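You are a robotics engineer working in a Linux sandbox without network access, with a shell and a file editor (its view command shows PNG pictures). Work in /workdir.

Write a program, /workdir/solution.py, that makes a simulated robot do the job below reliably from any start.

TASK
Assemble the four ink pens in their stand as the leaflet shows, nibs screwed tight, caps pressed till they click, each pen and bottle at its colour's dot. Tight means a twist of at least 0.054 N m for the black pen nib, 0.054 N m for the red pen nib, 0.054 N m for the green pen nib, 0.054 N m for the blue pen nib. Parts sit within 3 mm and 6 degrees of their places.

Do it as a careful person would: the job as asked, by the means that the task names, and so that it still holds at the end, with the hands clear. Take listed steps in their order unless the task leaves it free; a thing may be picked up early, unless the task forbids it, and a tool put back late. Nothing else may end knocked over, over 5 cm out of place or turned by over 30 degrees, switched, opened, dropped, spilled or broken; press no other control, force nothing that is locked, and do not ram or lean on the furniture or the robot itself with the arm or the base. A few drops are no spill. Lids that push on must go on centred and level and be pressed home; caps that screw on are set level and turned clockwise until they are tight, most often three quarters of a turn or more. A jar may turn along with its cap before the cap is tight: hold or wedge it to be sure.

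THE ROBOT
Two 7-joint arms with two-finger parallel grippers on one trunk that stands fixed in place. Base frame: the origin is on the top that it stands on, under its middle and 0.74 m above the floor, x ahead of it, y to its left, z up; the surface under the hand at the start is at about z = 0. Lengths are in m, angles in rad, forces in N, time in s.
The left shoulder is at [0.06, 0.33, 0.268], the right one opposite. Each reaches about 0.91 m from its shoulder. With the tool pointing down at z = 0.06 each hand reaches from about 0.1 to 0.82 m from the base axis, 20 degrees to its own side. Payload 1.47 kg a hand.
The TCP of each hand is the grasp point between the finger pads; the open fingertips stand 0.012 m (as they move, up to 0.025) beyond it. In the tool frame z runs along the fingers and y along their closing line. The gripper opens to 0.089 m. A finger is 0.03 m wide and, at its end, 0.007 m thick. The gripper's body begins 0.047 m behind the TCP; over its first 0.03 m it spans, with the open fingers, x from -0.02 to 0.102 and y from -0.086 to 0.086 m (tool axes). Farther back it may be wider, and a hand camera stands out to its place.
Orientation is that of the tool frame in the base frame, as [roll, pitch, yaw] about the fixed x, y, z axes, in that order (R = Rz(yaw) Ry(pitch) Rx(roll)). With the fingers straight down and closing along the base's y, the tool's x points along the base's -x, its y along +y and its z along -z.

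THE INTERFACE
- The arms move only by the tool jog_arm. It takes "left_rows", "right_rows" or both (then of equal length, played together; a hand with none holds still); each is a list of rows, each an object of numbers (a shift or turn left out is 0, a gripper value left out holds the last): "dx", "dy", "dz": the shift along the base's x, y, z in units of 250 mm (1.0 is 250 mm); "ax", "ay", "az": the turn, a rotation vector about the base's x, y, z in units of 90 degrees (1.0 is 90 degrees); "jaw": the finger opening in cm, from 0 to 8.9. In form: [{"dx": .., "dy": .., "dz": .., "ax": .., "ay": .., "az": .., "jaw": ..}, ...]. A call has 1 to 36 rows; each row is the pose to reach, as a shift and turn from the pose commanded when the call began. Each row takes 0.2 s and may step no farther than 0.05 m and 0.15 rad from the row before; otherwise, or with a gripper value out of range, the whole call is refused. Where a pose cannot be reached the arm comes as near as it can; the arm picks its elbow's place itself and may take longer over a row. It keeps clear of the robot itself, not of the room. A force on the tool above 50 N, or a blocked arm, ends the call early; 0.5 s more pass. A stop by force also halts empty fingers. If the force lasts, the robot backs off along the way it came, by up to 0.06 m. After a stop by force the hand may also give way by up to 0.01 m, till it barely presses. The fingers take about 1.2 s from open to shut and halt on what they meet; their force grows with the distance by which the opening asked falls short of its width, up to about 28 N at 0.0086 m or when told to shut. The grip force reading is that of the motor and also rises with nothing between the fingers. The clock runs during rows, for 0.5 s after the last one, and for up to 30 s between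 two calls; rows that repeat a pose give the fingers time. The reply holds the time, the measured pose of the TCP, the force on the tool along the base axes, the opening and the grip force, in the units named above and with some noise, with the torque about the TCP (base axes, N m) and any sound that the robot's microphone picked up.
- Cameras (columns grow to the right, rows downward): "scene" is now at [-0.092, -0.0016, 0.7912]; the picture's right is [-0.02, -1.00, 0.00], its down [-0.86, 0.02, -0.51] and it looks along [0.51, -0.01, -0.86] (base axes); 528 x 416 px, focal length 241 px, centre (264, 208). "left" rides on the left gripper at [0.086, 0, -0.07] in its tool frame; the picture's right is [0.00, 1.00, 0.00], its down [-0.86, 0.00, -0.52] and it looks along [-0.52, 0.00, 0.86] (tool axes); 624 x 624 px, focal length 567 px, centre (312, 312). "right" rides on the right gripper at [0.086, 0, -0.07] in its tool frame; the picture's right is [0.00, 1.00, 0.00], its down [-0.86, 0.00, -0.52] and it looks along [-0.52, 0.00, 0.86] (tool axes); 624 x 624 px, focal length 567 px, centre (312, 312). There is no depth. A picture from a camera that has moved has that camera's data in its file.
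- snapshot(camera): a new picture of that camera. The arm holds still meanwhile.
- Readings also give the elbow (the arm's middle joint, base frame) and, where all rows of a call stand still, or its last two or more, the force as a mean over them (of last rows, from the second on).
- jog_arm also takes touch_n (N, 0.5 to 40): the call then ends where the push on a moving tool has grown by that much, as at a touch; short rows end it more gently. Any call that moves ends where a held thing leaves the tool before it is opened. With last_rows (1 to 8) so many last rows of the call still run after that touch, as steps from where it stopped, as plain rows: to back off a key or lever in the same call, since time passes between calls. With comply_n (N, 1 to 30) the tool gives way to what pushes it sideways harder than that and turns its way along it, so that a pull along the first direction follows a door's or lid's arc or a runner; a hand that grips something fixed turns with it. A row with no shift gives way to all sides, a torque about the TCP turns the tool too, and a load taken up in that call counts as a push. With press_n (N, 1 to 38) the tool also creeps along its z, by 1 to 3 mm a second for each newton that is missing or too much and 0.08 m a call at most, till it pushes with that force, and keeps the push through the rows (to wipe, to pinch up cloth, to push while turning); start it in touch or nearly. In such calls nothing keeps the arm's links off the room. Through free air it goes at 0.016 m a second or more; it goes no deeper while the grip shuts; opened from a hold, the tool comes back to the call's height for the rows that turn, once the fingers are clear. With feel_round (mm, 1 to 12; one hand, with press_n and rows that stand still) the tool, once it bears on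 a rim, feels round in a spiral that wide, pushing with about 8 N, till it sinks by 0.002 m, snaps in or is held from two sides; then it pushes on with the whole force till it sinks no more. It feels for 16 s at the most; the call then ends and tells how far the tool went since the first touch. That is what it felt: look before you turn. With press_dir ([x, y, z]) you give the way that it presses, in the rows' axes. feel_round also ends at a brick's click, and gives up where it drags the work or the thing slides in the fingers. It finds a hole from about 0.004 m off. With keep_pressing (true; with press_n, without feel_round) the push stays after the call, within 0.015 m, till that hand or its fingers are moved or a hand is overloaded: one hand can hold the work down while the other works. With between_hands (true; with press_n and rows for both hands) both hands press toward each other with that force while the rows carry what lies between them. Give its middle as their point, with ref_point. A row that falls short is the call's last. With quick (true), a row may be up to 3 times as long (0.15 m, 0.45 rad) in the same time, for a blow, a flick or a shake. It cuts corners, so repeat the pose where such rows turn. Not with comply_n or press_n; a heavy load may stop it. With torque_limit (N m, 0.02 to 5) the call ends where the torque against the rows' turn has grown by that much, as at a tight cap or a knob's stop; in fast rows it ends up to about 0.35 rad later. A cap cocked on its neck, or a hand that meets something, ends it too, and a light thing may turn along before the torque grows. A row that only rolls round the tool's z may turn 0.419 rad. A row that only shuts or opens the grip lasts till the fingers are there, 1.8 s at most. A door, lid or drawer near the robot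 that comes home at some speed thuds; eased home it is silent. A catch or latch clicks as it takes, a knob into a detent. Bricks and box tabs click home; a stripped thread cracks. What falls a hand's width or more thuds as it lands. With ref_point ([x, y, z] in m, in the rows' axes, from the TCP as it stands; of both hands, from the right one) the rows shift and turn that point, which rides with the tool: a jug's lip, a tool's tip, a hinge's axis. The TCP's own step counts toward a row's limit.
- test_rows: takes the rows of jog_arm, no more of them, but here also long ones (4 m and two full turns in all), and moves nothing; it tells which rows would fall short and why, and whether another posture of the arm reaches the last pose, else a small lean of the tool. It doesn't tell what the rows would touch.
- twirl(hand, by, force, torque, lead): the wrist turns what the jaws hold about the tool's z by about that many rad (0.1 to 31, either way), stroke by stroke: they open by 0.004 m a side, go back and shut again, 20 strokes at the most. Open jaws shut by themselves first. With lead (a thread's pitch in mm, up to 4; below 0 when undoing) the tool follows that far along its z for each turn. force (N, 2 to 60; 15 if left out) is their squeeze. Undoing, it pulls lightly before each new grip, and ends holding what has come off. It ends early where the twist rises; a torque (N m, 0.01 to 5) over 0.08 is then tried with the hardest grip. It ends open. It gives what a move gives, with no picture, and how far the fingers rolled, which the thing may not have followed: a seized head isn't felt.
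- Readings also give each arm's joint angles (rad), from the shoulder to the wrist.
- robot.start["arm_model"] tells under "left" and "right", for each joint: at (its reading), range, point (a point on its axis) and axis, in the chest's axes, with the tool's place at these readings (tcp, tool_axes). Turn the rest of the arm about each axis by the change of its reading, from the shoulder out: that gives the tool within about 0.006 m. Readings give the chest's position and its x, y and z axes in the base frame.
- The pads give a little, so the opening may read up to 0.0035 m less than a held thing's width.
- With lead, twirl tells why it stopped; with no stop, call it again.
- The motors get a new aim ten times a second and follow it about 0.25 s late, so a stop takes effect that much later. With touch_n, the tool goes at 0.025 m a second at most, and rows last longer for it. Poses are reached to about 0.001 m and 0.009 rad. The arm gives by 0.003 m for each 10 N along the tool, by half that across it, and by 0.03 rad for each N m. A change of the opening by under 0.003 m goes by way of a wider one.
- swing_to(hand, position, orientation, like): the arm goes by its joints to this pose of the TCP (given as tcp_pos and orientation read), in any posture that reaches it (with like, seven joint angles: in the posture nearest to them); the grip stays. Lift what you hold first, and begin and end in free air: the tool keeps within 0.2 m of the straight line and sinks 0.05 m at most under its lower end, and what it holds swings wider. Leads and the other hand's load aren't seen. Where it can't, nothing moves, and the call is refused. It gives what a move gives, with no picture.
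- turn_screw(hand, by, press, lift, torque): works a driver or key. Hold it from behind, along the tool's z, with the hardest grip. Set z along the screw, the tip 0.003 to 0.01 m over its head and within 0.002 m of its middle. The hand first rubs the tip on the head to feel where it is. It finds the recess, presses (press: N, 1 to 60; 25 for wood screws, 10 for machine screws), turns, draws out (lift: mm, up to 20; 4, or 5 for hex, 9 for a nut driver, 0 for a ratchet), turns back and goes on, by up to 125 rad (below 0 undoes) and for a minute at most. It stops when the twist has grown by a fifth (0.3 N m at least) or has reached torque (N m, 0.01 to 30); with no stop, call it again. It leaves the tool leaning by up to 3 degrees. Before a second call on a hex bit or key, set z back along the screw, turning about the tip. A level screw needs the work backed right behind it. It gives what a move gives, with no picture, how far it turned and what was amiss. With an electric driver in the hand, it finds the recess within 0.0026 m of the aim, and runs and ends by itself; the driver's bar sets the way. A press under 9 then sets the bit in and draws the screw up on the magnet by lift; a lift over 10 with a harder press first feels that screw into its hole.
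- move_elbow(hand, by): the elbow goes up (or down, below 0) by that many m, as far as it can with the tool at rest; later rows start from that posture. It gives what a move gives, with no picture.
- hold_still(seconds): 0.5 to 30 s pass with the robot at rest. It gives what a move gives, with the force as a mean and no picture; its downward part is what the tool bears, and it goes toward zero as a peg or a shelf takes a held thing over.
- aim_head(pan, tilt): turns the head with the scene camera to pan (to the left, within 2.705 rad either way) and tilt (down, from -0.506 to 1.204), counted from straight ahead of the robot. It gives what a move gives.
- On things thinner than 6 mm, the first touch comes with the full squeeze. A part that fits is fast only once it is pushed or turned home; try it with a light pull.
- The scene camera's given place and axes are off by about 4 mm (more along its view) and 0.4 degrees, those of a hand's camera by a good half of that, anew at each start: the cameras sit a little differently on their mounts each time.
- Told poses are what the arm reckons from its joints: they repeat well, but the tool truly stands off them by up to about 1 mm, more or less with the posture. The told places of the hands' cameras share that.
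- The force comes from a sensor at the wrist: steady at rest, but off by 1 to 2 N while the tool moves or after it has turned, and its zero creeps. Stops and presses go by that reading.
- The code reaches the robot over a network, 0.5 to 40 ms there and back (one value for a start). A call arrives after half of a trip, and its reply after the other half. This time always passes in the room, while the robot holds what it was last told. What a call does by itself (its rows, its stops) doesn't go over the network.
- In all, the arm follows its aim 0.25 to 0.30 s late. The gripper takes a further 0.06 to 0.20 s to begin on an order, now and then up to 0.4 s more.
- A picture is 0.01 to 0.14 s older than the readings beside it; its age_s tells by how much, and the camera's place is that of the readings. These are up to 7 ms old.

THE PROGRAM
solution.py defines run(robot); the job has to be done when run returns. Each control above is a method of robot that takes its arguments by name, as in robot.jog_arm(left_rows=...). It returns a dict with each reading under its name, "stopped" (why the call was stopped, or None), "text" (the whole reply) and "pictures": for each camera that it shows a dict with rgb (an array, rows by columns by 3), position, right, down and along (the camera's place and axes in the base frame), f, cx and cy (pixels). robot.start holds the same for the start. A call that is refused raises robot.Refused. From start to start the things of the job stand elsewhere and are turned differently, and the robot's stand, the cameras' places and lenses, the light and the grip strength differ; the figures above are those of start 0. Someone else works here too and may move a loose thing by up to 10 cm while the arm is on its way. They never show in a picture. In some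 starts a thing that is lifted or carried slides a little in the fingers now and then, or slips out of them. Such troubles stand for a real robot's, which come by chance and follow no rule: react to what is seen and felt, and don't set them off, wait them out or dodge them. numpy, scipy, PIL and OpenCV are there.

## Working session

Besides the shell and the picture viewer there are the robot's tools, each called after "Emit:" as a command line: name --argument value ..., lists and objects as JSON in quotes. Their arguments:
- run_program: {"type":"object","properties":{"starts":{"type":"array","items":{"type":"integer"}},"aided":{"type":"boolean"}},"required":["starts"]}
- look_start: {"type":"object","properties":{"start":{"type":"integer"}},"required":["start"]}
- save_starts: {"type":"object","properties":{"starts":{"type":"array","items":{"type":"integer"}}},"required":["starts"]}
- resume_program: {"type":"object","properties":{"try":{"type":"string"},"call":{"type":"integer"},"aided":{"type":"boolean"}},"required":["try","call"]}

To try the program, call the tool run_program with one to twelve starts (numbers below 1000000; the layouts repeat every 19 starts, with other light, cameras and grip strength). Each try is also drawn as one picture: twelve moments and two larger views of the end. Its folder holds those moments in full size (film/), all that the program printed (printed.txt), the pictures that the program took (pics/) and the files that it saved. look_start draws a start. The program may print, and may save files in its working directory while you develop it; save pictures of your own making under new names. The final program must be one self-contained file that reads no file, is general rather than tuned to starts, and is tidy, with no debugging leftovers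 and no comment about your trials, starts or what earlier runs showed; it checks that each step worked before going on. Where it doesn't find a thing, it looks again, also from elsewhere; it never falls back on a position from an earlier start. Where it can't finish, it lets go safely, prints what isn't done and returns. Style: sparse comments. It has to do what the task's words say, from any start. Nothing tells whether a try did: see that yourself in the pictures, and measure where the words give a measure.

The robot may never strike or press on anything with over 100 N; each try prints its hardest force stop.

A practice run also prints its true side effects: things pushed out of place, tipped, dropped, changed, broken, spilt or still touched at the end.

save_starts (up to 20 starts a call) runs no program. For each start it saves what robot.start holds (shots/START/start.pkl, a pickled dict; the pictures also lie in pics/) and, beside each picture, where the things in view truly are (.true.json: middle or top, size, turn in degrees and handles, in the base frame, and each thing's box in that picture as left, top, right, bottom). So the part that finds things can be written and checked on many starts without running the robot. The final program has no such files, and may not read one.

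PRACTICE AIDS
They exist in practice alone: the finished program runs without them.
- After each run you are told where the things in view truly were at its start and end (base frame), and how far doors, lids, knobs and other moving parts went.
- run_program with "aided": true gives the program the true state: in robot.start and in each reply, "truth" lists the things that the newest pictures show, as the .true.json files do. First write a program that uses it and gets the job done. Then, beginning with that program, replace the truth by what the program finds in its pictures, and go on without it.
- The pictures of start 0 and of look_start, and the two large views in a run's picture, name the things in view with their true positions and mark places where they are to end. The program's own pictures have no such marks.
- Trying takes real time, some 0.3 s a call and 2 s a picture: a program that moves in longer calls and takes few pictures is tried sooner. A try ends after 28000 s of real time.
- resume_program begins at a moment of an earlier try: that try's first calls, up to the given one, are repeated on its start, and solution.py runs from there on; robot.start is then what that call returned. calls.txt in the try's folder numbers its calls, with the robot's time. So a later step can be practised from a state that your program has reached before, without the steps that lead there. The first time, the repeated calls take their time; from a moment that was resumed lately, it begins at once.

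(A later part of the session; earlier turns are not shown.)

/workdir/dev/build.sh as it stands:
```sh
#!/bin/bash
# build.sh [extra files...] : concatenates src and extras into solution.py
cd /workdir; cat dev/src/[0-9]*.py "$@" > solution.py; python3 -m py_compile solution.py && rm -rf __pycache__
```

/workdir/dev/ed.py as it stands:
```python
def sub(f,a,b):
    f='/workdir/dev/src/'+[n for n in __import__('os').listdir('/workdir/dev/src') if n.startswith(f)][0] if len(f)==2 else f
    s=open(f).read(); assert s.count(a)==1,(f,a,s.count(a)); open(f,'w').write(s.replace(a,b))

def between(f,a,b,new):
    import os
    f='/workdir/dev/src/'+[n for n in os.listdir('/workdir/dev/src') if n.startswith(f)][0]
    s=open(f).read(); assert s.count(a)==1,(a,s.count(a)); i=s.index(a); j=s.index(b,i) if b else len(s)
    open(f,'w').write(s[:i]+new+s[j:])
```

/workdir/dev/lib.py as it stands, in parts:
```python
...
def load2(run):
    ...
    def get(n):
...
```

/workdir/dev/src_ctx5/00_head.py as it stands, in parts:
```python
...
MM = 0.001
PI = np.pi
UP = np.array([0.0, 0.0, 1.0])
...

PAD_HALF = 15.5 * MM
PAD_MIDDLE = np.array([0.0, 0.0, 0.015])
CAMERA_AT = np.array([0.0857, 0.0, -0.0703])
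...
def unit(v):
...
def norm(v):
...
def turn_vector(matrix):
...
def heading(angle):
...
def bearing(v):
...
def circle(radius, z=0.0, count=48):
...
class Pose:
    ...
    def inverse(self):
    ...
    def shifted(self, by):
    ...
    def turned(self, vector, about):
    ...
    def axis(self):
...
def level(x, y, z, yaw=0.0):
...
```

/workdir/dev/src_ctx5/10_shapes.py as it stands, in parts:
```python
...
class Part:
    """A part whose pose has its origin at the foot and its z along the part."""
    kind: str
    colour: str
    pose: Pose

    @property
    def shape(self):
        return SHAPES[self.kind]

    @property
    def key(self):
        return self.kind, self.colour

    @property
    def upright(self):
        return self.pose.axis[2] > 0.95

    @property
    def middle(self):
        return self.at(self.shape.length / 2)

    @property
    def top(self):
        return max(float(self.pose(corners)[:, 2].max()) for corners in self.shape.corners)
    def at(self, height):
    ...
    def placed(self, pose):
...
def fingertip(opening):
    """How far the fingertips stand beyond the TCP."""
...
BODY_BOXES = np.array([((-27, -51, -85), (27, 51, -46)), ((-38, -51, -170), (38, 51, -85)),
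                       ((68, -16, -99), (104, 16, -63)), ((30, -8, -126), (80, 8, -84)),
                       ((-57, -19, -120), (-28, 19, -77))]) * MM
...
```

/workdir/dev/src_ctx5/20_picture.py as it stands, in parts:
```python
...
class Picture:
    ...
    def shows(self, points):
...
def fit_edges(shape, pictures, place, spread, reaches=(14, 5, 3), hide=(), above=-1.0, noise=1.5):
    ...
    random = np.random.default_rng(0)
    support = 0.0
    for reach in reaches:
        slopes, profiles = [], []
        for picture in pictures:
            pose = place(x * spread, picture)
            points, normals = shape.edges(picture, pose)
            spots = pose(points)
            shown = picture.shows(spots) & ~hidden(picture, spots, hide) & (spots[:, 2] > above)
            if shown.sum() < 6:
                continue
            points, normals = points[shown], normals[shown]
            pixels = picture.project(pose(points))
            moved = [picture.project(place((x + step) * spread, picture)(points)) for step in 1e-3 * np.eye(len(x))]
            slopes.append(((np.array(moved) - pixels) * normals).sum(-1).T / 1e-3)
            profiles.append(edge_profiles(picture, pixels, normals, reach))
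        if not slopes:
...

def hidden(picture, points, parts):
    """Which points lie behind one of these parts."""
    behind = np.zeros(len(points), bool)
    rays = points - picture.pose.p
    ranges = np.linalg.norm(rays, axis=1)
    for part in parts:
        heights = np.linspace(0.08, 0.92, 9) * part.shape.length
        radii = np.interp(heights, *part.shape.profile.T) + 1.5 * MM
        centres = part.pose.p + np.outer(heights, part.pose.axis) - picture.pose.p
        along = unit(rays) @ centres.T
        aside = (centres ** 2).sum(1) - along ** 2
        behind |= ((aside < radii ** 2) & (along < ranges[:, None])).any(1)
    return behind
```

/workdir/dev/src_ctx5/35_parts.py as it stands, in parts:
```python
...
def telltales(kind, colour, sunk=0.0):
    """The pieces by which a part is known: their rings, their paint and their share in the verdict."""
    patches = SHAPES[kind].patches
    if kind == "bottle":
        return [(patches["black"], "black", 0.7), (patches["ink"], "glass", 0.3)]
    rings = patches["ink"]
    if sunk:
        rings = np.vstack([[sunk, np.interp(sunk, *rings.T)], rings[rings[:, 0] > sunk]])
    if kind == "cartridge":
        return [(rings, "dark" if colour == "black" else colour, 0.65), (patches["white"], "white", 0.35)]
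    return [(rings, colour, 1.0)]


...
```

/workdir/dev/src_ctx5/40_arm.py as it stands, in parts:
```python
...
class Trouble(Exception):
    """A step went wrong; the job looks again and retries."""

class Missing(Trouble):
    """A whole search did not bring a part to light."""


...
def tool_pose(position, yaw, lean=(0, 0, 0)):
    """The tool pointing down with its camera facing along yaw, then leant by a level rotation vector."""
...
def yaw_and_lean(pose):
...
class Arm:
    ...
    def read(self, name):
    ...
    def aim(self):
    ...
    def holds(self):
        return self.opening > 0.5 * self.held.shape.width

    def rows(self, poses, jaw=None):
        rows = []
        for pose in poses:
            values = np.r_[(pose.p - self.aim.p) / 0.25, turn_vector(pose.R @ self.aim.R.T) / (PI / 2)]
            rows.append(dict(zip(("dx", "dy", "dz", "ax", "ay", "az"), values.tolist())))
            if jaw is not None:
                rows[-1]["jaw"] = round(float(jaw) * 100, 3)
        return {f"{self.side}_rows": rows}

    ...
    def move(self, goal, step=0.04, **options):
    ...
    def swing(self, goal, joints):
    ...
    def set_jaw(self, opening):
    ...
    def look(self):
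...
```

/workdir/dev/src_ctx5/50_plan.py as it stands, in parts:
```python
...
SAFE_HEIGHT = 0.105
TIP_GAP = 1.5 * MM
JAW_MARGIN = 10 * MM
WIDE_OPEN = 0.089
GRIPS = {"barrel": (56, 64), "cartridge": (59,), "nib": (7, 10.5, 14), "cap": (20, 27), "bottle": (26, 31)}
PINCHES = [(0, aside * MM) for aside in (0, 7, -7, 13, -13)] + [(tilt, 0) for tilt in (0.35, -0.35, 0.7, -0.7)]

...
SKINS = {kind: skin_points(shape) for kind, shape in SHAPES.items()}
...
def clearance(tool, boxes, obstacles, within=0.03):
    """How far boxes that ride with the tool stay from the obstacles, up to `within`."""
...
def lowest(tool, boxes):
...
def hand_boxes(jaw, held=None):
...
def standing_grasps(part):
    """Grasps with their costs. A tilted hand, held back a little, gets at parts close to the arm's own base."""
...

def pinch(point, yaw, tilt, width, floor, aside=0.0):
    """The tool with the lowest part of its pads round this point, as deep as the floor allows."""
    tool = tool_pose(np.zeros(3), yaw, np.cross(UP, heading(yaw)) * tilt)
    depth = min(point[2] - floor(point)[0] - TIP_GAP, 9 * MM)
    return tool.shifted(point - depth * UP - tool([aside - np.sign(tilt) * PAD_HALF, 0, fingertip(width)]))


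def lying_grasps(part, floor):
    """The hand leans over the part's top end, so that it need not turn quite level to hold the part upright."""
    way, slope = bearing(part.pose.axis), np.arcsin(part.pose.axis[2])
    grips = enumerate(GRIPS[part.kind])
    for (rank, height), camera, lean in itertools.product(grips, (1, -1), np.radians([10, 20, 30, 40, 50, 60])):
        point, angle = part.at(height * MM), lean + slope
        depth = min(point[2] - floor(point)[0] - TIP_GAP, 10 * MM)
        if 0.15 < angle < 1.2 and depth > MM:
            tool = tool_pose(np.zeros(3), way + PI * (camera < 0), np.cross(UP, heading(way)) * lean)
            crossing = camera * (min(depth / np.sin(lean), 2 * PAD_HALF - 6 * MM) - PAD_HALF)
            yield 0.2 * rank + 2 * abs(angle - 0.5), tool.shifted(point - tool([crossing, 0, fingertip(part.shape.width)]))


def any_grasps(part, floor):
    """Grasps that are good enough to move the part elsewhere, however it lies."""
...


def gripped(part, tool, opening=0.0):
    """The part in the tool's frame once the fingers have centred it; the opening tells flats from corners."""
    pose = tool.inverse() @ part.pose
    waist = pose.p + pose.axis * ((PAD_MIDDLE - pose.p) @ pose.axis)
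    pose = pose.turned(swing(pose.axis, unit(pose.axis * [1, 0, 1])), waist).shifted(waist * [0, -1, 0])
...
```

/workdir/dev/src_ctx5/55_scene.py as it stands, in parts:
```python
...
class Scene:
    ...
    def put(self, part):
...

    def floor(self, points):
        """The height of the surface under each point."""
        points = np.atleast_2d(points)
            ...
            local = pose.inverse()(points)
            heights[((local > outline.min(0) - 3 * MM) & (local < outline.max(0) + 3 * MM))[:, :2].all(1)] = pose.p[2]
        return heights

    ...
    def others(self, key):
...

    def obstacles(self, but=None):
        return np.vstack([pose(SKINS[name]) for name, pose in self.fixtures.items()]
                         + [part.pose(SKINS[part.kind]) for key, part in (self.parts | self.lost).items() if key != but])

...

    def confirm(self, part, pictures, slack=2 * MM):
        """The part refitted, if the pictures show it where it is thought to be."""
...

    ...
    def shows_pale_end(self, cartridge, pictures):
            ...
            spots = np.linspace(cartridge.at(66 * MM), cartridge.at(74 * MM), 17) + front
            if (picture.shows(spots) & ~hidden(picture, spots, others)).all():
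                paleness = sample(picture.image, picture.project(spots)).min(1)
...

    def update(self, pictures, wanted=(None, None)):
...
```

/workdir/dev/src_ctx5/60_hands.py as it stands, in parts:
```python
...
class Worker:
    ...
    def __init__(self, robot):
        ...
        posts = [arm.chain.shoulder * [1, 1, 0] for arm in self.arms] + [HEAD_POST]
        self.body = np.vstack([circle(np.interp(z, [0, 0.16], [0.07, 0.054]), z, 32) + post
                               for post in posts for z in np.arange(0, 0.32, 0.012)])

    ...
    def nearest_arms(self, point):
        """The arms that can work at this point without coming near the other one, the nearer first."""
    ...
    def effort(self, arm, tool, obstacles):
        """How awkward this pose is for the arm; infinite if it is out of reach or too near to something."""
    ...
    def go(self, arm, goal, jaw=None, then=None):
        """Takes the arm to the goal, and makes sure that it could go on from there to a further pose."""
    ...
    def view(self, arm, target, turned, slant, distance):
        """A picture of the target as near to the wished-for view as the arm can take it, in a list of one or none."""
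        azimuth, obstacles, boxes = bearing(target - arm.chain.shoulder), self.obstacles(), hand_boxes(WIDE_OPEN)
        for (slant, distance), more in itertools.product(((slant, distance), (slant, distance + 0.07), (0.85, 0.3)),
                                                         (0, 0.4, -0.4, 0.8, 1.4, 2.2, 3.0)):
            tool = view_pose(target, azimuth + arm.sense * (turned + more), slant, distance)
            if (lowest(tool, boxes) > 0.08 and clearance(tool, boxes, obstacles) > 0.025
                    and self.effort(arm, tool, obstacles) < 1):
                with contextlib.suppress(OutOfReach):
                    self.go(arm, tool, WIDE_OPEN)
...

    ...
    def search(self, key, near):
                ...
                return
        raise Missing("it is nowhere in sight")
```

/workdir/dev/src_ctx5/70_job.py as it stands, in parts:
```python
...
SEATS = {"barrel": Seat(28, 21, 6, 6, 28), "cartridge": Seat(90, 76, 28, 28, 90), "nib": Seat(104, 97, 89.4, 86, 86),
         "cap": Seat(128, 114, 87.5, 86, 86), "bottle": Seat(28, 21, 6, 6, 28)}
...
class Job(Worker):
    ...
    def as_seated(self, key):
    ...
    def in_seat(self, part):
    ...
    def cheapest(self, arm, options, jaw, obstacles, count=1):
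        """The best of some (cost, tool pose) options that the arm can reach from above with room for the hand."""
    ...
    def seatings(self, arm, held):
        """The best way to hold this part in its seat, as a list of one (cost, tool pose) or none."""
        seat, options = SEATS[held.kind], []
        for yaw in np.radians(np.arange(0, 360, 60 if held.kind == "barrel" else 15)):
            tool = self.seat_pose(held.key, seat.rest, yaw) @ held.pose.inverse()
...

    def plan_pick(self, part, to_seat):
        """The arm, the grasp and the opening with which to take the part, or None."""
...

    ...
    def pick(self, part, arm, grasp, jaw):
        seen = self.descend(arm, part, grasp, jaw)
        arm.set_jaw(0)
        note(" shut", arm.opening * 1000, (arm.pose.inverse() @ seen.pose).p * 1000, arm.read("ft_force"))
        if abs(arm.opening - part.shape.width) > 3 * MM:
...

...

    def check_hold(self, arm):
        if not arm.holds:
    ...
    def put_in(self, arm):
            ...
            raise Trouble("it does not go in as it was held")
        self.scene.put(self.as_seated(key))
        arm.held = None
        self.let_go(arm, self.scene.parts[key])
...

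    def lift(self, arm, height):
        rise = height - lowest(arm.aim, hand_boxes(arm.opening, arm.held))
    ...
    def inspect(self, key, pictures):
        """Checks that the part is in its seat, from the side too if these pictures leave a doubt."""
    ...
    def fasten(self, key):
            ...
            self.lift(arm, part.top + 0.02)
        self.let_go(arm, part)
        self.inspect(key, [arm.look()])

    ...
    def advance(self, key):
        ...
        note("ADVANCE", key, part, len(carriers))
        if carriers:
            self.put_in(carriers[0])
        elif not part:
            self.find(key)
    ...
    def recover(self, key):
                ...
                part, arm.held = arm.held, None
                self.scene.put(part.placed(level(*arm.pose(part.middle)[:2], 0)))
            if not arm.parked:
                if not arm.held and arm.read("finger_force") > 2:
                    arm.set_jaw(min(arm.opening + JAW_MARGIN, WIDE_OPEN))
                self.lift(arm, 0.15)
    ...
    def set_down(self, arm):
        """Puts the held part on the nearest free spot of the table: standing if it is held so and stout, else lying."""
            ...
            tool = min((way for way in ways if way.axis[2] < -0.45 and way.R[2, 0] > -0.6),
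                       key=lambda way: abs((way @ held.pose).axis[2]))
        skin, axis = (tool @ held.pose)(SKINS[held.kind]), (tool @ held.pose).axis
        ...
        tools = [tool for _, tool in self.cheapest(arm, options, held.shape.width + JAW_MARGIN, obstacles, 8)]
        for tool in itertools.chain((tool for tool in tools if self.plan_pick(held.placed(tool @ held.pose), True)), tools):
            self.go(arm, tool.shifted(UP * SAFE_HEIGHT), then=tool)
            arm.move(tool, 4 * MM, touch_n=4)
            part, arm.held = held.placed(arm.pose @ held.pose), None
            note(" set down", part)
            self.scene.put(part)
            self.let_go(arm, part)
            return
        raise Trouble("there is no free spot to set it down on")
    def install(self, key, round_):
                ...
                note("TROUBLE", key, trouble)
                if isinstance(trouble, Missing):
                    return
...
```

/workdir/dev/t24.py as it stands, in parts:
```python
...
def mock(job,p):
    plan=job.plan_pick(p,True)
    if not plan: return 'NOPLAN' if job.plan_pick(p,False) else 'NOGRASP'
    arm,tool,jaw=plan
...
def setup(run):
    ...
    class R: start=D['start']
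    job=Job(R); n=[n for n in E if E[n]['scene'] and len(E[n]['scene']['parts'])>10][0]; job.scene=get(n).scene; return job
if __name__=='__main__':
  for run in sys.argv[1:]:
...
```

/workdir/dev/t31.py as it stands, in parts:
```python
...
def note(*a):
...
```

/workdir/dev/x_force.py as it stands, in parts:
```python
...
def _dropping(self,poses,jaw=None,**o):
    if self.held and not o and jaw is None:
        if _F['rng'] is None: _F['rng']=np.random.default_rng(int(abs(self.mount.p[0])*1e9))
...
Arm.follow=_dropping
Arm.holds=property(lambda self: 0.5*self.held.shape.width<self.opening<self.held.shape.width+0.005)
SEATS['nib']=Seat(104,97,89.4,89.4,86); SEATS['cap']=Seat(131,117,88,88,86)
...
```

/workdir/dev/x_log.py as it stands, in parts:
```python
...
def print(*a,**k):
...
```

View /workdir/pics/a.png

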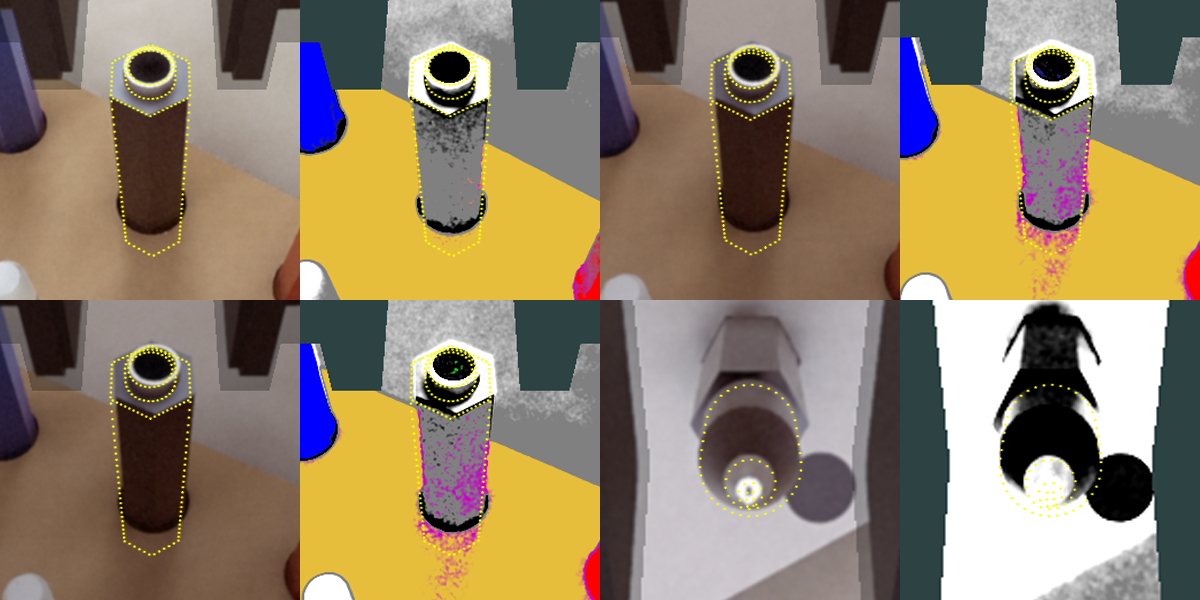

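```bash
cd /workdir/dev && cat > /tmp/e1.py <<'E'
from ed import *
sub('35','''    return [(rings, colour, 1.0)]''','''    return [(rings, "dark" if colour == "black" and sunk else colour, 1.0)]''')

# span, end-to-end grasps
sub('10','''    @property
    def middle(self):''','''    @property
    def endwise(self):
        """For a pose in the tool's frame: whether the fingers hold the part by its two ends."""
        return abs(self.pose.axis[1]) > 0.7

    @property
    def span(self):
        return self.shape.length if self.endwise else self.shape.width

    @property
    def middle(self):''')
sub('40','return self.opening > 0.5 * self.held.shape.width','return self.opening > 0.5 * self.held.span')
between('50','def pinch(','def lying_grasps','''def pinch(point, yaw, tilt, aside, depth, width):
    """The tool with the lowest part of its pads round this point and reaching this far below it."""
    tool = tool_pose(np.zeros(3), yaw, np.cross(UP, heading(yaw)) * tilt)
    return tool.shifted(point - depth * UP - tool([aside - np.sign(tilt) * PAD_HALF, 0, fingertip(width)]))


''')
between('50','def any_grasps(','def gripped','''def side_pinches(part, floor):
    """Grasps that are good enough to move the part elsewhere, however it lies."""
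    stout = part.shape.profile[part.shape.profile[:, 1] > 0.95 * part.shape.radius, 0]
    step = 180 if abs(part.pose.axis[2]) < 0.95 else 15
    yaws = bearing(part.pose.axis) + np.radians(np.arange(0, 360, step))
    for height, yaw, (tilt, aside) in itertools.product(np.linspace(stout[0] + 4 * MM, stout[-1] - 4 * MM, 7), yaws, PINCHES):
        point = part.at(height)
        depth = min(point[2] - floor(point)[0] - TIP_GAP, 9 * MM)
        for shallow, depth in enumerate((depth, 2.5 * MM) if depth > 5 * MM else [depth]):
            if part.top - point[2] < 0.045 and depth > 1.5 * MM:
                cost = 20 * abs(height - stout.mean()) + 2 * abs(tilt) + 40 * abs(aside) + 0.6 * shallow
                yield cost, pinch(point, yaw, tilt, aside, depth, part.shape.width)


def end_pinches(part, floor):
    """Grasps by both ends, for a part that lies along a wall."""
    lower = min(part.at(0)[2], part.at(part.shape.length)[2])
    depth = part.middle[2] - max(floor(part.middle, 0)[0] + TIP_GAP, lower - 9 * MM)
    if abs(part.pose.axis[2]) < 0.4 and depth > 1.5 * MM:
        for side, (tilt, aside) in itertools.product((PI / 2, -PI / 2), PINCHES):
            yield 2 * abs(tilt) + 40 * abs(aside), pinch(part.middle, bearing(part.pose.axis) + side, tilt, aside, depth, part.shape.length)


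''')
sub('50','''    pose = tool.inverse() @ part.pose
    waist''','''    held = part.placed(tool.inverse() @ part.pose)
    pose = held.pose
    if held.endwise:
        return part.placed(pose.turned(swing(pose.axis, unit(pose.axis * [0, 1, 0])), held.middle).shifted(held.middle * [0, -1, 0]))
    waist''')
sub('55','''    def floor(self, points):
        """The height of the surface under each point."""''','''    def floor(self, points, margin=3 * MM):
        """The height of the surface under each point."""''')
sub('55','''outline.min(0) - 3 * MM) & (local < outline.max(0) + 3 * MM))''','''outline.min(0) - margin) & (local < outline.max(0) + margin))''')
sub('60','circle(np.interp(z, [0, 0.16], [0.07, 0.054]), z, 32)','circle(np.interp(z, [0.08, 0.1, 0.2], [0.071, 0.062, 0.055]), z, 32)')
E
python3 /tmp/e1.py 2>&1 || PYTHONPATH=. python3 /tmp/e1.py; grep -n "shape.width" src/*.py | cut -c1-170
```

```text
Traceback (most recent call last):
  File "/tmp/e1.py", line 1, in <module>
    from ed import *
ModuleNotFoundError: No module named 'ed'
src/10_shapes.py:123:        return self.shape.length if self.endwise else self.shape.width
src/50_plan.py:109:    tip = fingertip(part.shape.width)
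src/50_plan.py:134:            yield 0.2 * rank + 2 * abs(angle - 0.5), tool.shifted(point - tool([crossing, 0, fingertip(part.shape.width)]))
src/50_plan.py:148:                yield cost, pinch(point, yaw, tilt, aside, depth, part.shape.width)
src/50_plan.py:168:    across = turn(pose.axis * PI / 6 * (opening > part.shape.width + 1.5 * MM))[:, 1]
src/70_job.py:73:            short = (seat.ledge + 2) * MM - lowest(tool, finger_boxes(held.shape.width))
src/70_job.py:79:        return self.cheapest(arm, options, held.shape.width + JAW_MARGIN, obstacles[beside])
src/70_job.py:86:        for jaw in part.shape.width + np.array([1, 0.5]) * JAW_MARGIN:
src/70_job.py:103:        self.go(arm, tool.shifted(rise), max(jaw, part.shape.width + JAW_MARGIN), then=tool)
src/70_job.py:121:        if abs(arm.opening - part.shape.width) > 3 * MM:
src/70_job.py:253:        arm.set_jaw(part.shape.width + JAW_MARGIN)
src/70_job.py:284:                self.go(arm, tool.shifted(UP * (part.shape.length - height + 0.025)), part.shape.width + JAW_MARGIN)
src/70_job.py:333:            arm = self.reach_seated(key, GRIPS["nib"][0] * MM, part.shape.width + JAW_MARGIN)
src/70_job.py:400:        tools = [tool for _, tool in self.cheapest(arm, options, held.shape.width + JAW_MARGIN, obstacles, 8)]
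```

```bash
cd /workdir/dev && cat > /tmp/e2.py <<'E'
from ed import *
sub('10','''    @property
    def middle(self):''','''    @property
    def squeeze(self):
        """The opening to ask for; fingers that missed a part's ends must not run on into the table."""
        return self.span - 0.012 if self.endwise else 0.0

    @property
    def middle(self):''')
sub('40','return self.opening > 0.5 * self.held.span','return self.opening > self.held.squeeze + 4 * MM')
sub('40','round(float(jaw) * 100, 3)','round(min(float(jaw), WIDE_OPEN) * 100, 3)')
sub('40','''class Missing(Trouble):
    """A whole search did not bring a part to light."""''','''class Stuck(Trouble):
    """Nothing can be done for a part just now; the others of its kind come first."""''')
sub('60','raise Missing(','raise Stuck(')
sub('70','isinstance(trouble, Missing)','isinstance(trouble, Stuck)')
sub('50','WIDE_OPEN = 0.089\n','')
sub('00','PAD_HALF = ','WIDE_OPEN = 0.089\nPAD_HALF = ')
sub('50','def side_pinches(','''def seating_grasps(part, floor):
    return standing_grasps(part) if part.upright else lying_grasps(part, floor)


def side_pinches(''')
sub('55','''    def obstacles(self, but=None):''','''    def obstacles(self, *but):''')
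sub('55','if key != but])','if key not in but])')
sub('60','''    def obstacles(self, but=None):
        return np.vstack([self.body, self.scene.obstacles(but)])''','''    def obstacles(self, *but):
        return np.vstack([self.body, self.scene.obstacles(*but)])''')
between('70','    def plan_pick(','    def check_hold','''    def plan_pick(self, part, styles=(seating_grasps, side_pinches, end_pinches), without=()):
        """The arm, the grasp and the opening with which to take the part, or None."""
        obstacles = self.obstacles(part.key, *(other.key for other in without))
        for style, margin in itertools.product(styles, (JAW_MARGIN, JAW_MARGIN / 2)):
            grasps, plans = list(style(part, self.scene.floor)), []
            jaw = (part.shape.length if style is end_pinches else part.shape.width) + margin
            for rank, arm in enumerate(self.nearest_arms(part.middle)):
                for cost, tool in self.cheapest(arm, grasps, jaw, obstacles, 5):
                    if not any(plan[0] < cost + rank + 0.5 for plan in plans):
                        endings = self.seatings(arm, gripped(part, tool)) if style is seating_grasps else [(0, None)]
                        plans += [(cost + rank + more, arm, tool) for more, _ in endings]
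                if any(plan[0] < 1.5 for plan in plans):
                    break
            if plans:
                note(" plans", style.__name__, *[(c, a.side, yaw_and_lean(t)[0], norm(yaw_and_lean(t)[1])) for c, a, t in sorted(plans, key=lambda p: p[0])[:2]], jaw)
                return *min(plans, key=lambda plan: plan[0])[1:], jaw
        return None

    def descend(self, arm, part, tool, jaw):
        """Looks at the part from above, and lowers the hand to it. Returns the part as it was seen."""
        rise = UP * (max(SAFE_HEIGHT, part.top + 0.015) - lowest(tool, hand_boxes(jaw)))
        self.go(arm, tool.shifted(rise), max(jaw, part.shape.width + JAW_MARGIN), then=tool)
        picture = arm.look()
        seen = self.scene.confirm(part, [picture], 3 * MM)
        if not seen and part is self.examined and not self.scene.in_full_view(part, picture):
            seen = part
        if not seen:
            raise Trouble("it is no longer where it was")
        tool = seen.pose @ part.pose.inverse() @ tool
        tool = tool.turned(turn_vector(part.pose.R @ seen.pose.R.T) * [1, 1, 0], tool(PAD_MIDDLE))
        arm.move(tool.shifted(rise - 4 * MM * UP), jaw=jaw)
        arm.move(tool, 5 * MM, touch_n=4)
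        if arm.pose.p[2] > tool.p[2] + 2.5 * MM:
            raise Trouble("the hand met something on its way down")
        return seen

    def pick(self, part, arm, grasp, jaw):
        seen = self.descend(arm, part, grasp, jaw)
        arm.set_jaw(gripped(seen, arm.pose).squeeze)
        held = gripped(seen, arm.pose, arm.opening)
        note(" shut", arm.opening * 1000, (arm.pose.inverse() @ seen.pose).p * 1000, arm.read("ft_force"))
        if abs(arm.opening - held.span) > (6 if held.endwise else 3) * MM:
            raise Trouble("the fingers did not close on it")
        arm.held = held
        del self.scene.parts[part.key]
        self.link.clicked.discard(part.key)
        self.fastened.discard(part.key)
        arm.move(arm.aim.shifted(UP * 0.03), 0.01)
        self.check_hold(arm)

    def clear_way(self, part):
        """Takes up a loose neighbour that keeps the hand from the part, unless its own turn is about to come."""
        loose = [other for other in self.scene.others(part.key) if not self.in_seat(other)]
        loose = sorted(loose, key=lambda other: norm(other.middle - part.middle))[:4]
        other = next((other for i, other in enumerate(loose) if self.plan_pick(part, without=loose[:i + 1])), None)
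        plan = other and (other.kind != part.kind or self.boldness) and self.plan_pick(other)
        if not plan:
            raise Stuck("there is no room to get at it")
        self.pick(other, *plan)
        raise Trouble(f"the {other.colour} {other.kind} was in its way")

    def fetch(self, part):
        """Takes the part up, if possible so that it can go straight into its seat."""
        plan = self.plan_pick(part)
        if plan:
            self.pick(part, *plan)
        else:
            self.clear_way(part)

''')
sub('70','''        seat, options = SEATS[held.kind], []
''','''        if held.endwise:
            return []
        seat, options = SEATS[held.kind], []
''')
between('70','        self.scene.put(self.as_seated(key))\n','    def lift(','''        self.let_go(arm, self.as_seated(key))
        self.inspect(key, [arm.look()])

    def let_go(self, arm, part):
        """Leaves the held part at this place, and lifts the hand clear of it."""
        jaw, arm.held = arm.held.span + JAW_MARGIN, None
        self.scene.put(part)
        arm.set_jaw(jaw)
        self.lift(arm, part.top + 0.02)

''')
sub('70','''        self.let_go(arm, part)
        self.inspect(key, [arm.look()])''','''        arm.set_jaw(part.shape.width + JAW_MARGIN)
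        self.lift(arm, part.top + 0.02)
        self.inspect(key, [arm.look()])''')
sub('70','''        if carriers:
            self.put_in(carriers[0])
''','''        if carriers and carriers[0].held.key == key:
            self.put_in(carriers[0])
        elif carriers:
            self.set_down(carriers[0])
''')
sub('70','''                arm.set_jaw(0)
            if arm.held and not''','''                arm.set_jaw(arm.held.squeeze)
            if arm.held and not''')
sub('70','''                self.scene.put(part.placed(level(*arm.pose(part.middle)[:2], 0)))
''','''                self.scene.lost[part.key] = part.placed(level(*arm.pose(part.middle)[:2], 0))
''')
sub('70','arm.set_jaw(min(arm.opening + JAW_MARGIN, WIDE_OPEN))','arm.set_jaw(arm.opening + JAW_MARGIN)')
sub('70','key=lambda way: abs((way @ held.pose).axis[2]))','key=lambda way: abs((way @ held.pose).axis[2]) + 0.01 * way.axis[2])')
sub('70','held.shape.width + JAW_MARGIN, obstacles, 8)]','held.span + JAW_MARGIN, obstacles, 8)]')
sub('70','self.plan_pick(held.placed(tool @ held.pose), True)','self.plan_pick(held.placed(tool @ held.pose), [seating_grasps])')
sub('70','''            part, arm.held = held.placed(arm.pose @ held.pose), None
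            note(" set down", part)
            self.scene.put(part)
            self.let_go(arm, part)
''','''            note(" set down", held.placed(arm.pose @ held.pose))
            self.let_go(arm, held.placed(arm.pose @ held.pose))
''')
# occlusion
sub('20','''def hidden(picture, points, parts):
    """Which points lie behind one of these parts."""''','''def hidden(eye, points, parts):
    """Which points lie behind one of these parts."""''')
sub('20','rays = points - picture.pose.p','rays = points - eye')
sub('20','part.pose.axis) - picture.pose.p','part.pose.axis) - eye')
sub('20','~hidden(picture, spots, hide)','~hidden(picture.pose.p, spots, hide)')
sub('55','~hidden(picture, spots, others)','~hidden(picture.pose.p, spots, others)')
sub('55','''    def confirm(self, part,''','''    def in_full_view(self, part, picture):
        skin = part.pose(SKINS[part.kind])
        return np.mean(picture.shows(skin) & ~hidden(picture.pose.p, skin, self.others(part.key))) > 0.9

    def confirm(self, part,''')
sub('60','''hand_boxes(WIDE_OPEN)
        for (slant''','''hand_boxes(WIDE_OPEN)
        pens = [self.scene.parts[key] for key in self.scene.seated] if self.scene else []
        for (slant''')
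sub('60','''> 0.025
                    and self.effort''','''> 0.025
                    and not hidden(tool(CAMERA_AT), target + circle(8 * MM, 0, 4), pens).any()
                    and self.effort''')
E
PYTHONPATH=. python3 /tmp/e2.py && sed -i 's/job.plan_pick(p,True)/job.plan_pick(p,[seating_grasps])/; s/job.plan_pick(p,False)/job.plan_pick(p)/' t24.py && sed -i 's/0.5\*self.held.shape.width<self.opening<self.held.shape.width+0.005/self.held.squeeze+0.004<self.opening<self.held.span+0.005/; s/if self.held and not o and jaw is None:/if self.held and not self.held.endwise and not o and jaw is None:/' x_force.py && python3 t24.py 019_start16 019_start13 019_start10 019_start14 015_start0 019_start4 && python3 tr.py 019 | grep -E "==|FAIL"
```

```text
019_start16 bar l0.0 105-108 n35; bar l0.0 105-107 n20; bar l0.5 105-122 n22; bar l0.2 105-128 n24; car l0.2 105-110 n15; car l0.5 120-137 n17; car l0.0 105-110 n21; car l0.0 105-126 n23; nib r0.0 105-124 n26; nib r0.0 105-129 n18; nib r0.2 120-132 n12; nib r0.5 120-139 n14; cap r0.8 150-203 n25; cap r0.3 150-170 n22; cap r0.3 150-160 n21; cap r0.0 149-150 n25; bot r0.0 150-159 n35; bot l0.0 150-161 n17 maxT 0.2
019_start13 bar l0.0 105-106 n16; bar l0.0 105-106 n19; bar l0.0 105-133 n22; bar l0.0 105-129 n24; car l0.0 105-111 n14; car l0.0 120-141 n17; car l0.0 105-109 n19; car l0.0 105-119 n21; nib r0.0 105-120 n20; nib r0.0 105-121 n17; nib r0.2 120-124 n20; nib NOPLAN; cap r0.2 150-168 n24; cap r0.0 150-155 n23; cap r1.0 148-160 n35; cap r0.0 150-153 n25; bot r0.0 150-151 n35; bot l0.0 150-153 n14 maxT 0.2
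019_start10 bar l0.0 105-115 n15; bar l0.0 105-113 n18; bar l0.2 105-148 n23; bar l0.3 105-143 n23; car l0.0 105-121 n13; car l0.3 105-134 n16; car l0.0 105-116 n19; car l0.0 105-135 n21; nib NOPLAN; nib r0.0 105-122 n19; nib r0.2 120-127 n16; nib r0.5 120-124 n16; cap r0.9 110-153 n32; cap NOPLAN; cap r0.0 149-150 n24; cap r0.0 150-150 n16; bot r0.0 150-158 n20; bot l0.0 150-159 n16 maxT 0.2
019_start14 bar l0.0 105-118 n14; bar l0.0 105-119 n24; bar l0.2 105-134 n15; bar l0.2 105-144 n19; car l0.0 105-113 n22; car l0.0 105-121 n24; car l0.0 105-118 n20; car l0.0 105-130 n22; nib r0.0 105-120 n21; nib r0.0 105-120 n17; nib r1.4 99-135 n29; nib r0.5 120-129 n10; cap r0.5 150-173 n22; cap r0.0 150-154 n24; cap r0.0 149-150 n26; cap r0.0 150-156 n19; bot r0.0 150-158 n18; bot r0.0 120-135 n20 maxT 0.2
015_start0 bar l0.0 105-107 n14; bar l0.0 105-107 n15; bar l0.3 105-135 n20; bar l0.3 105-131 n22; car l0.3 105-111 n12; car l0.5 120-136 n15; car l0.0 105-110 n15; car l0.0 105-124 n20; nib r0.0 149-150 n27; nib r0.0 105-120 n23; nib r0.0 105-120 n16; nib r0.3 120-134 n12; cap NOPLAN; cap r0.0 150-154 n27; cap r0.0 150-156 n26; cap r0.0 150-151 n25; bot r0.0 150-166 n27; bot l0.0 150-152 n21 maxT 0.2
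019_start4 bar l0.2 105-111 n15; bar l0.0 105-115 n32; bar l0.5 105-158 n22; bar l0.2 105-154 n23; car l0.2 105-124 n13; car l0.5 105-144 n17; car l0.0 105-123 n27; car l0.3 105-141 n20; nib r0.0 105-120 n24; nib r0.2 120-125 n19; nib r0.5 120-129 n13; nib r0.5 120-125 n16; cap r0.5 150-165 n30; cap r0.5 150-160 n20; cap r0.3 149-150 n22; cap r0.0 150-157 n25; bot r0.0 150-160 n15; bot l0.0 150-156 n15 maxT 0.2
== 019_start10
nib black: 270 FORC; 292 hand met something on ; 315 had to be pushed clear; 330 no room to get at it; 343 no room to get at it; 356 no room to get at it; 357 FAIL;
nib green: 386 FORC; 410 had to be pushed clear; 431 hand met something on ; 454 had to be pushed clear; 477 had to be pushed clear; 506 does not go in as was ; 507 FAIL;
bottle white: 638 FORC; 724 is nowhere in sight; 724 FAIL;
== 019_start13
cartridge red: 250 FORC; 273 had to be pushed clear; 292 is no longer where was; 310 is no longer where was; 332 had to be pushed clear; 351 is no longer where was; 352 FAIL;
bottle sepia: 742 FORC; 826 is nowhere in sight; 826 FAIL;
== 019_start14
nib green: 387 FORC; 412 had to be pushed clear; 435 had to be pushed clear; 458 had to be pushed clear; 481 had to be pushed clear; 496 no room to get at it; 497 FAIL;
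bottle sepia: 613 FORC; 693 is nowhere in sight; 693 FAIL;
== 019_start16
cap black: 572 FORC; 588 no room to get at it; 637 no room to get at it; 652 no room to get at it; 667 no room to get at it; 682 no room to get at it; 682 FAIL;
bottle white: 798 FORC; 825 is no longer where was; 844 is no longer where was; 863 is no longer where was; 882 is no longer where was; 901 is no longer where was; 902 FAIL;
== 019_start4
nib blue: 401 FORC; 426 hand met something on ; 450 hand met something on ; 474 hand met something on ; 513 hand met something on ; 537 hand met something on ; 539 FAIL;
cap black: 556 FORC; 576 is no longer where was; 623 is no longer where was; 641 is no longer where was; 666 is no longer where was; 685 is no longer where was; 686 FAIL;
cap red: 695 FORC; 710 no room to get at it; 722 no room to get at it; 734 no room to get at it; 746 no room to get at it; 758 no room to get at it; 758 FAIL;
bottle sepia: 885 is nowhere in sight; 885 FAIL;
bottle white: 896 FORC; 993 is nowhere in sight; 993 FAIL;
== 019_start5
nib blue: 365 FORC; 380 no room to get at it; 393 no room to get at it; 407 no room to get at it; 421 no room to get at it; 435 no room to get at it; 435 FAIL;
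```

```bash
cd /workdir/dev && cat > t33.py <<'E'
# replans situations run:n:kind:colour
from t24 import *
import lib
def note(*a):
    if 'plans' in a[0]: print('   ',a[1],[ '%.2f %s lean %.2f'%(x[0],x[1],x[3]) for x in a[2:-1]],a[-1])
lib.note=note
def situation(a):
    r,n,*k=a.split(':'); r=r.replace('_','_start'); job=setup(r); D,E,get=load2(r); k=tuple(k)
    m=min(x for x in E if x>int(n)); S=job.scene=get(m).scene
    p=S.parts.get(k)
    if not p:
        ms=[x for x in E if x<=int(n)][-3:]; S=job.scene=get(ms[-1]).scene; S.update([get(x) for x in ms],k); p=S.parts.get(k)
    return job,p
if __name__=='__main__':
  for a in sys.argv[1:]:
    job,p=situation(a); print(a,p and p.middle*1000,p and p.pose.axis); t=time.time()
    job.pick=lambda part,*plan: print('    pick',part.key); job.boldness=0.01
    try: p and job.fetch(p)
    except Trouble as e: print('    ',e)
    print('    %.1fs'%(time.time()-t))
E
python3 t33.py 019_10:285:nib:black 019_10:343:nib:black 019_10:402:nib:green 019_13:265:cartridge:red 019_14:404:nib:green 019_14:496:nib:green 019_16:652:cap:black 019_4:419:nib:blue 019_4:722:cap:red 019_5:393:nib:blue
```

```text
019_10:285:nib:black [ 257.47 -336.98    7.34] [-0.95 -0.33 -0.  ]
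    side_pinches ['3.26 right lean 0.35'] 0.02
    pick ('nib', 'black')
    0.9s
019_10:343:nib:black [ 228.25 -350.59    7.77] [-0.95 -0.31 -0.  ]
    end_pinches ['2.92 right lean 0.70'] 0.0517
    seating_grasps ['1.77 right lean 0.25'] 0.025
    pick ('nib', 'green')
     the green nib was in its way
    2.9s
019_10:402:nib:green [ 503.08 -233.99    7.8 ] [-0.19 -0.98 -0.11]
    end_pinches ['1.78 right lean 0.00'] 0.0517
    pick ('nib', 'green')
    0.7s
019_13:265:cartridge:red [345.82 202.09   4.54] [-0.89  0.46 -0.  ]
     there is no room to get at it
    1.9s
019_14:404:nib:green [ 233.95 -302.06    7.66] [-0.57 -0.82 -0.  ]
    end_pinches ['1.78 right lean 0.35'] 0.0517
    pick ('nib', 'green')
    0.8s
019_14:496:nib:green [ 217.67 -354.38    7.67] [ 0.19 -0.98  0.  ]
    side_pinches ['3.20 right lean 0.70'] 0.025
    seating_grasps ['2.19 right lean 0.50'] 0.025
    pick ('nib', 'blue')
     the blue nib was in its way
    2.1s
019_16:652:cap:black [ 143.36 -351.69    9.78] [ 0.53 -0.85  0.  ]
     there is no room to get at it
    0.9s
019_4:419:nib:blue [ 263.84 -177.65    7.83] [ 0.  1. -0.]
    end_pinches ['1.76 right lean 0.00'] 0.0517
    pick ('nib', 'blue')
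    2.3s
019_4:722:cap:red [ 231.22 -423.28   22.32] [-0.48 -0.88 -0.  ]
    side_pinches ['3.34 right lean 0.70'] 0.0296
    pick ('cap', 'red')
    0.4s
019_5:393:nib:blue [ 140.44 -331.16    7.35] [ 0.86 -0.51 -0.  ]
     there is no room to get at it
    1.4s
```

```bash
cd /workdir/dev && python3 - <<'E'
from ed import *
sub('50','for tilt in (0.35, -0.35, 0.7, -0.7)]','for tilt in (0.35, -0.35, 0.7, -0.7, 1, -1)]')
E
python3 t33.py 019_16:652:cap:black 019_5:393:nib:blue; python3 sit.py 019_13:265:cartridge:red 019_16:652:cap:black
```

```text
019_16:652:cap:black [ 143.36 -351.69    9.78] [ 0.53 -0.85  0.  ]
     there is no room to get at it
    0.8s
019_5:393:nib:blue [ 140.44 -331.16    7.35] [ 0.86 -0.51 -0.  ]
     there is no room to get at it
    1.7s
```

View /workdir/pics/a.png

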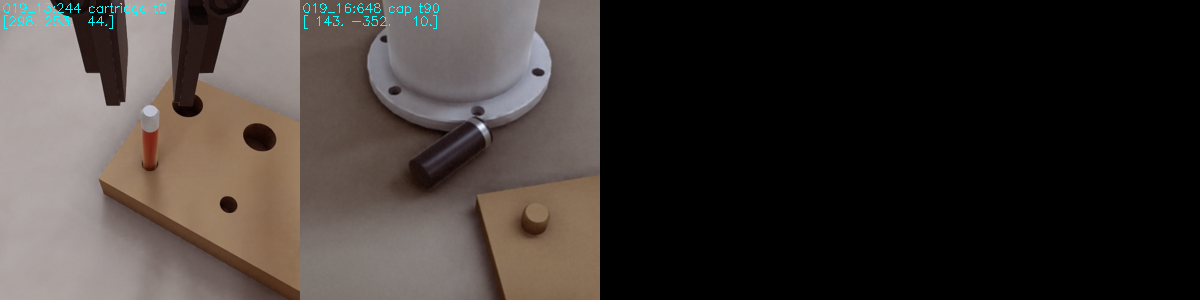

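```bash
cd /workdir/dev && cat > t34.py <<'E'
from t33 import *
for a in sys.argv[1:]:
    job,p=situation(a); S=job.scene; arm=job.nearest_arms(p.middle)[0]; ob=job.scene.obstacles(p.key)
    print(a,{n:(np.round(q.inverse()(np.array([p.at(0),p.at(p.shape.length)]))[:,:2]*1000)).tolist() for n,q in S.fixtures.items()})
    for st,w in ((side_pinches,p.shape.width),(end_pinches,p.shape.length)):
        b=hand_boxes(w+.005); o=[]
        for c,t in st(p,S.floor): o.append((min(clearance(t,b,job.body)*1000-16,clearance(t,b,ob)*1000-1.4),c,norm(yaw_and_lean(t)[1]),lowest(t,BODY_BOXES)*1000,lowest(t,b)*1000,clearance(t,b,job.body)*1000,clearance(t,b,ob)*1000,job.effort(arm,t,ob)))
        print(st.__name__,len(o)); print(np.array(sorted(o)[-4:]))
E
python3 t34.py 019_13:265:cartridge:red 019_16:652:cap:black
```

```text
019_13:265:cartridge:red {'stand': [[73.0, 265.0], [5.0, 300.0]], 'leaflet': [[-144.0, 295.0], [-213.0, 326.0]], 'board': [[579.0, -54.0], [614.0, 14.0]], 'rack': [[-66.0, -20.0], [-54.0, 55.0]]}
side_pinches 154
[[-4.5   1.65  0.7  11.23  1.19 30.   -3.1    inf]
 [-4.48  2.28  0.7  47.83  1.19 30.   -3.08  0.23]
 [-3.96  1.37  0.35 53.13  1.21 30.   -2.56   inf]
 [-3.96  1.37  0.35 63.56  1.21 30.   -2.56  0.04]]
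end_pinches 22
[[-3.92  0.28  0.   64.14  3.29 30.   -2.52  0.  ]
 [-3.92  0.28  0.   64.14  3.29 30.   -2.52  0.  ]
 [-1.51  0.52  0.   64.14  3.29 30.   -0.11  0.  ]
 [-1.51  0.52  0.   64.14  3.29 30.   -0.11  0.  ]]
019_16:652:cap:black {'stand': [[-126.0, -351.0], [-101.0, -392.0]], 'leaflet': [[-239.0, -477.0], [-206.0, -512.0]], 'board': [[-37.0, 93.0], [-77.0, 67.0]], 'rack': [[-662.0, 275.0], [-707.0, 259.0]]}
side_pinches 176
[[ -8.67   3.25   1.   -19.92 -19.92   7.33   9.06   0.  ]
 [ -8.67   3.25   1.    27.2    7.11   7.33   9.06    inf]
 [ -8.15   2.65   1.   -25.69 -25.69   7.85   6.54   0.  ]
 [ -8.15   2.65   1.    21.42   1.33   7.85   6.54    inf]]
end_pinches 22
[[-19.08   1.4    0.7   46.33   1.94  -3.08  -3.38    inf]
 [-19.08   1.4    0.7    9.73   1.94  -3.08  -3.58   0.12]
 [-19.08   2.     1.   -26.88 -26.88  -3.08  -7.57   1.  ]
 [-19.08   2.     1.    20.23   1.74  -3.08  -3.38    inf]]
```

```bash
cd /workdir/dev && python3 - <<'E'
from ed import *
between('50','def end_pinches(','def gripped','''def end_pinches(part, floor):
    """Grasps by both ends, for a part that lies along a wall."""
    length = part.shape.length
    lower = min(part.at(0)[2], part.at(length)[2])
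    depth = part.middle[2] - max(floor(part.middle, 0)[0] + TIP_GAP, lower - 9 * MM)
    if abs(part.pose.axis[2]) < 0.4 and depth > 1.5 * MM:
        for side, (tilt, aside), skew in itertools.product((1, -1), PINCHES, np.array([0, 3, -3, 6, -6]) * MM):
            yaw = bearing(part.pose.axis) + side * PI / 2 + 2 * skew / length
            if not (tilt and skew):
                tool = pinch(part.middle, yaw, tilt, aside - np.sign(aside) * abs(skew), depth, length)
                yield 2 * abs(tilt) + 40 * abs(aside) + 60 * abs(skew), tool


''')
E
python3 t33.py 019_13:265:cartridge:red
./build.sh dev/x_log.py
```

```text
019_13:265:cartridge:red [345.82 202.09   4.54] [-0.89  0.46 -0.  ]
     there is no room to get at it
    2.9s
```

```bash
cd /workdir/dev && python3 t34.py 019_13:265:cartridge:red | tail -5
```

```text
end_pinches 62
[[-0.97  0.7   0.   64.14  3.29 30.    0.43  0.  ]
 [-0.97  0.7   0.   64.14  3.29 30.    0.43  0.  ]
 [-0.47  0.88  0.   64.14  3.29 30.    0.93  0.  ]
 [-0.47  0.88  0.   64.14  3.29 30.    0.93  0.  ]]
```

```bash
cd /workdir/dev && python3 - <<'E'
from ed import *
sub('50','for aside in (0, 7, -7, 13, -13)]','for aside in (0, 7, -7, 12, -12, 15, -15)]')
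E
python3 t33.py 019_13:265:cartridge:red; ./build.sh dev/x_log.py
```

```text
019_13:265:cartridge:red [345.82 202.09   4.54] [-0.89  0.46 -0.  ]
    end_pinches ['1.83 left lean 0.00'] 0.086
    pick ('cartridge', 'red')
    0.7s
```

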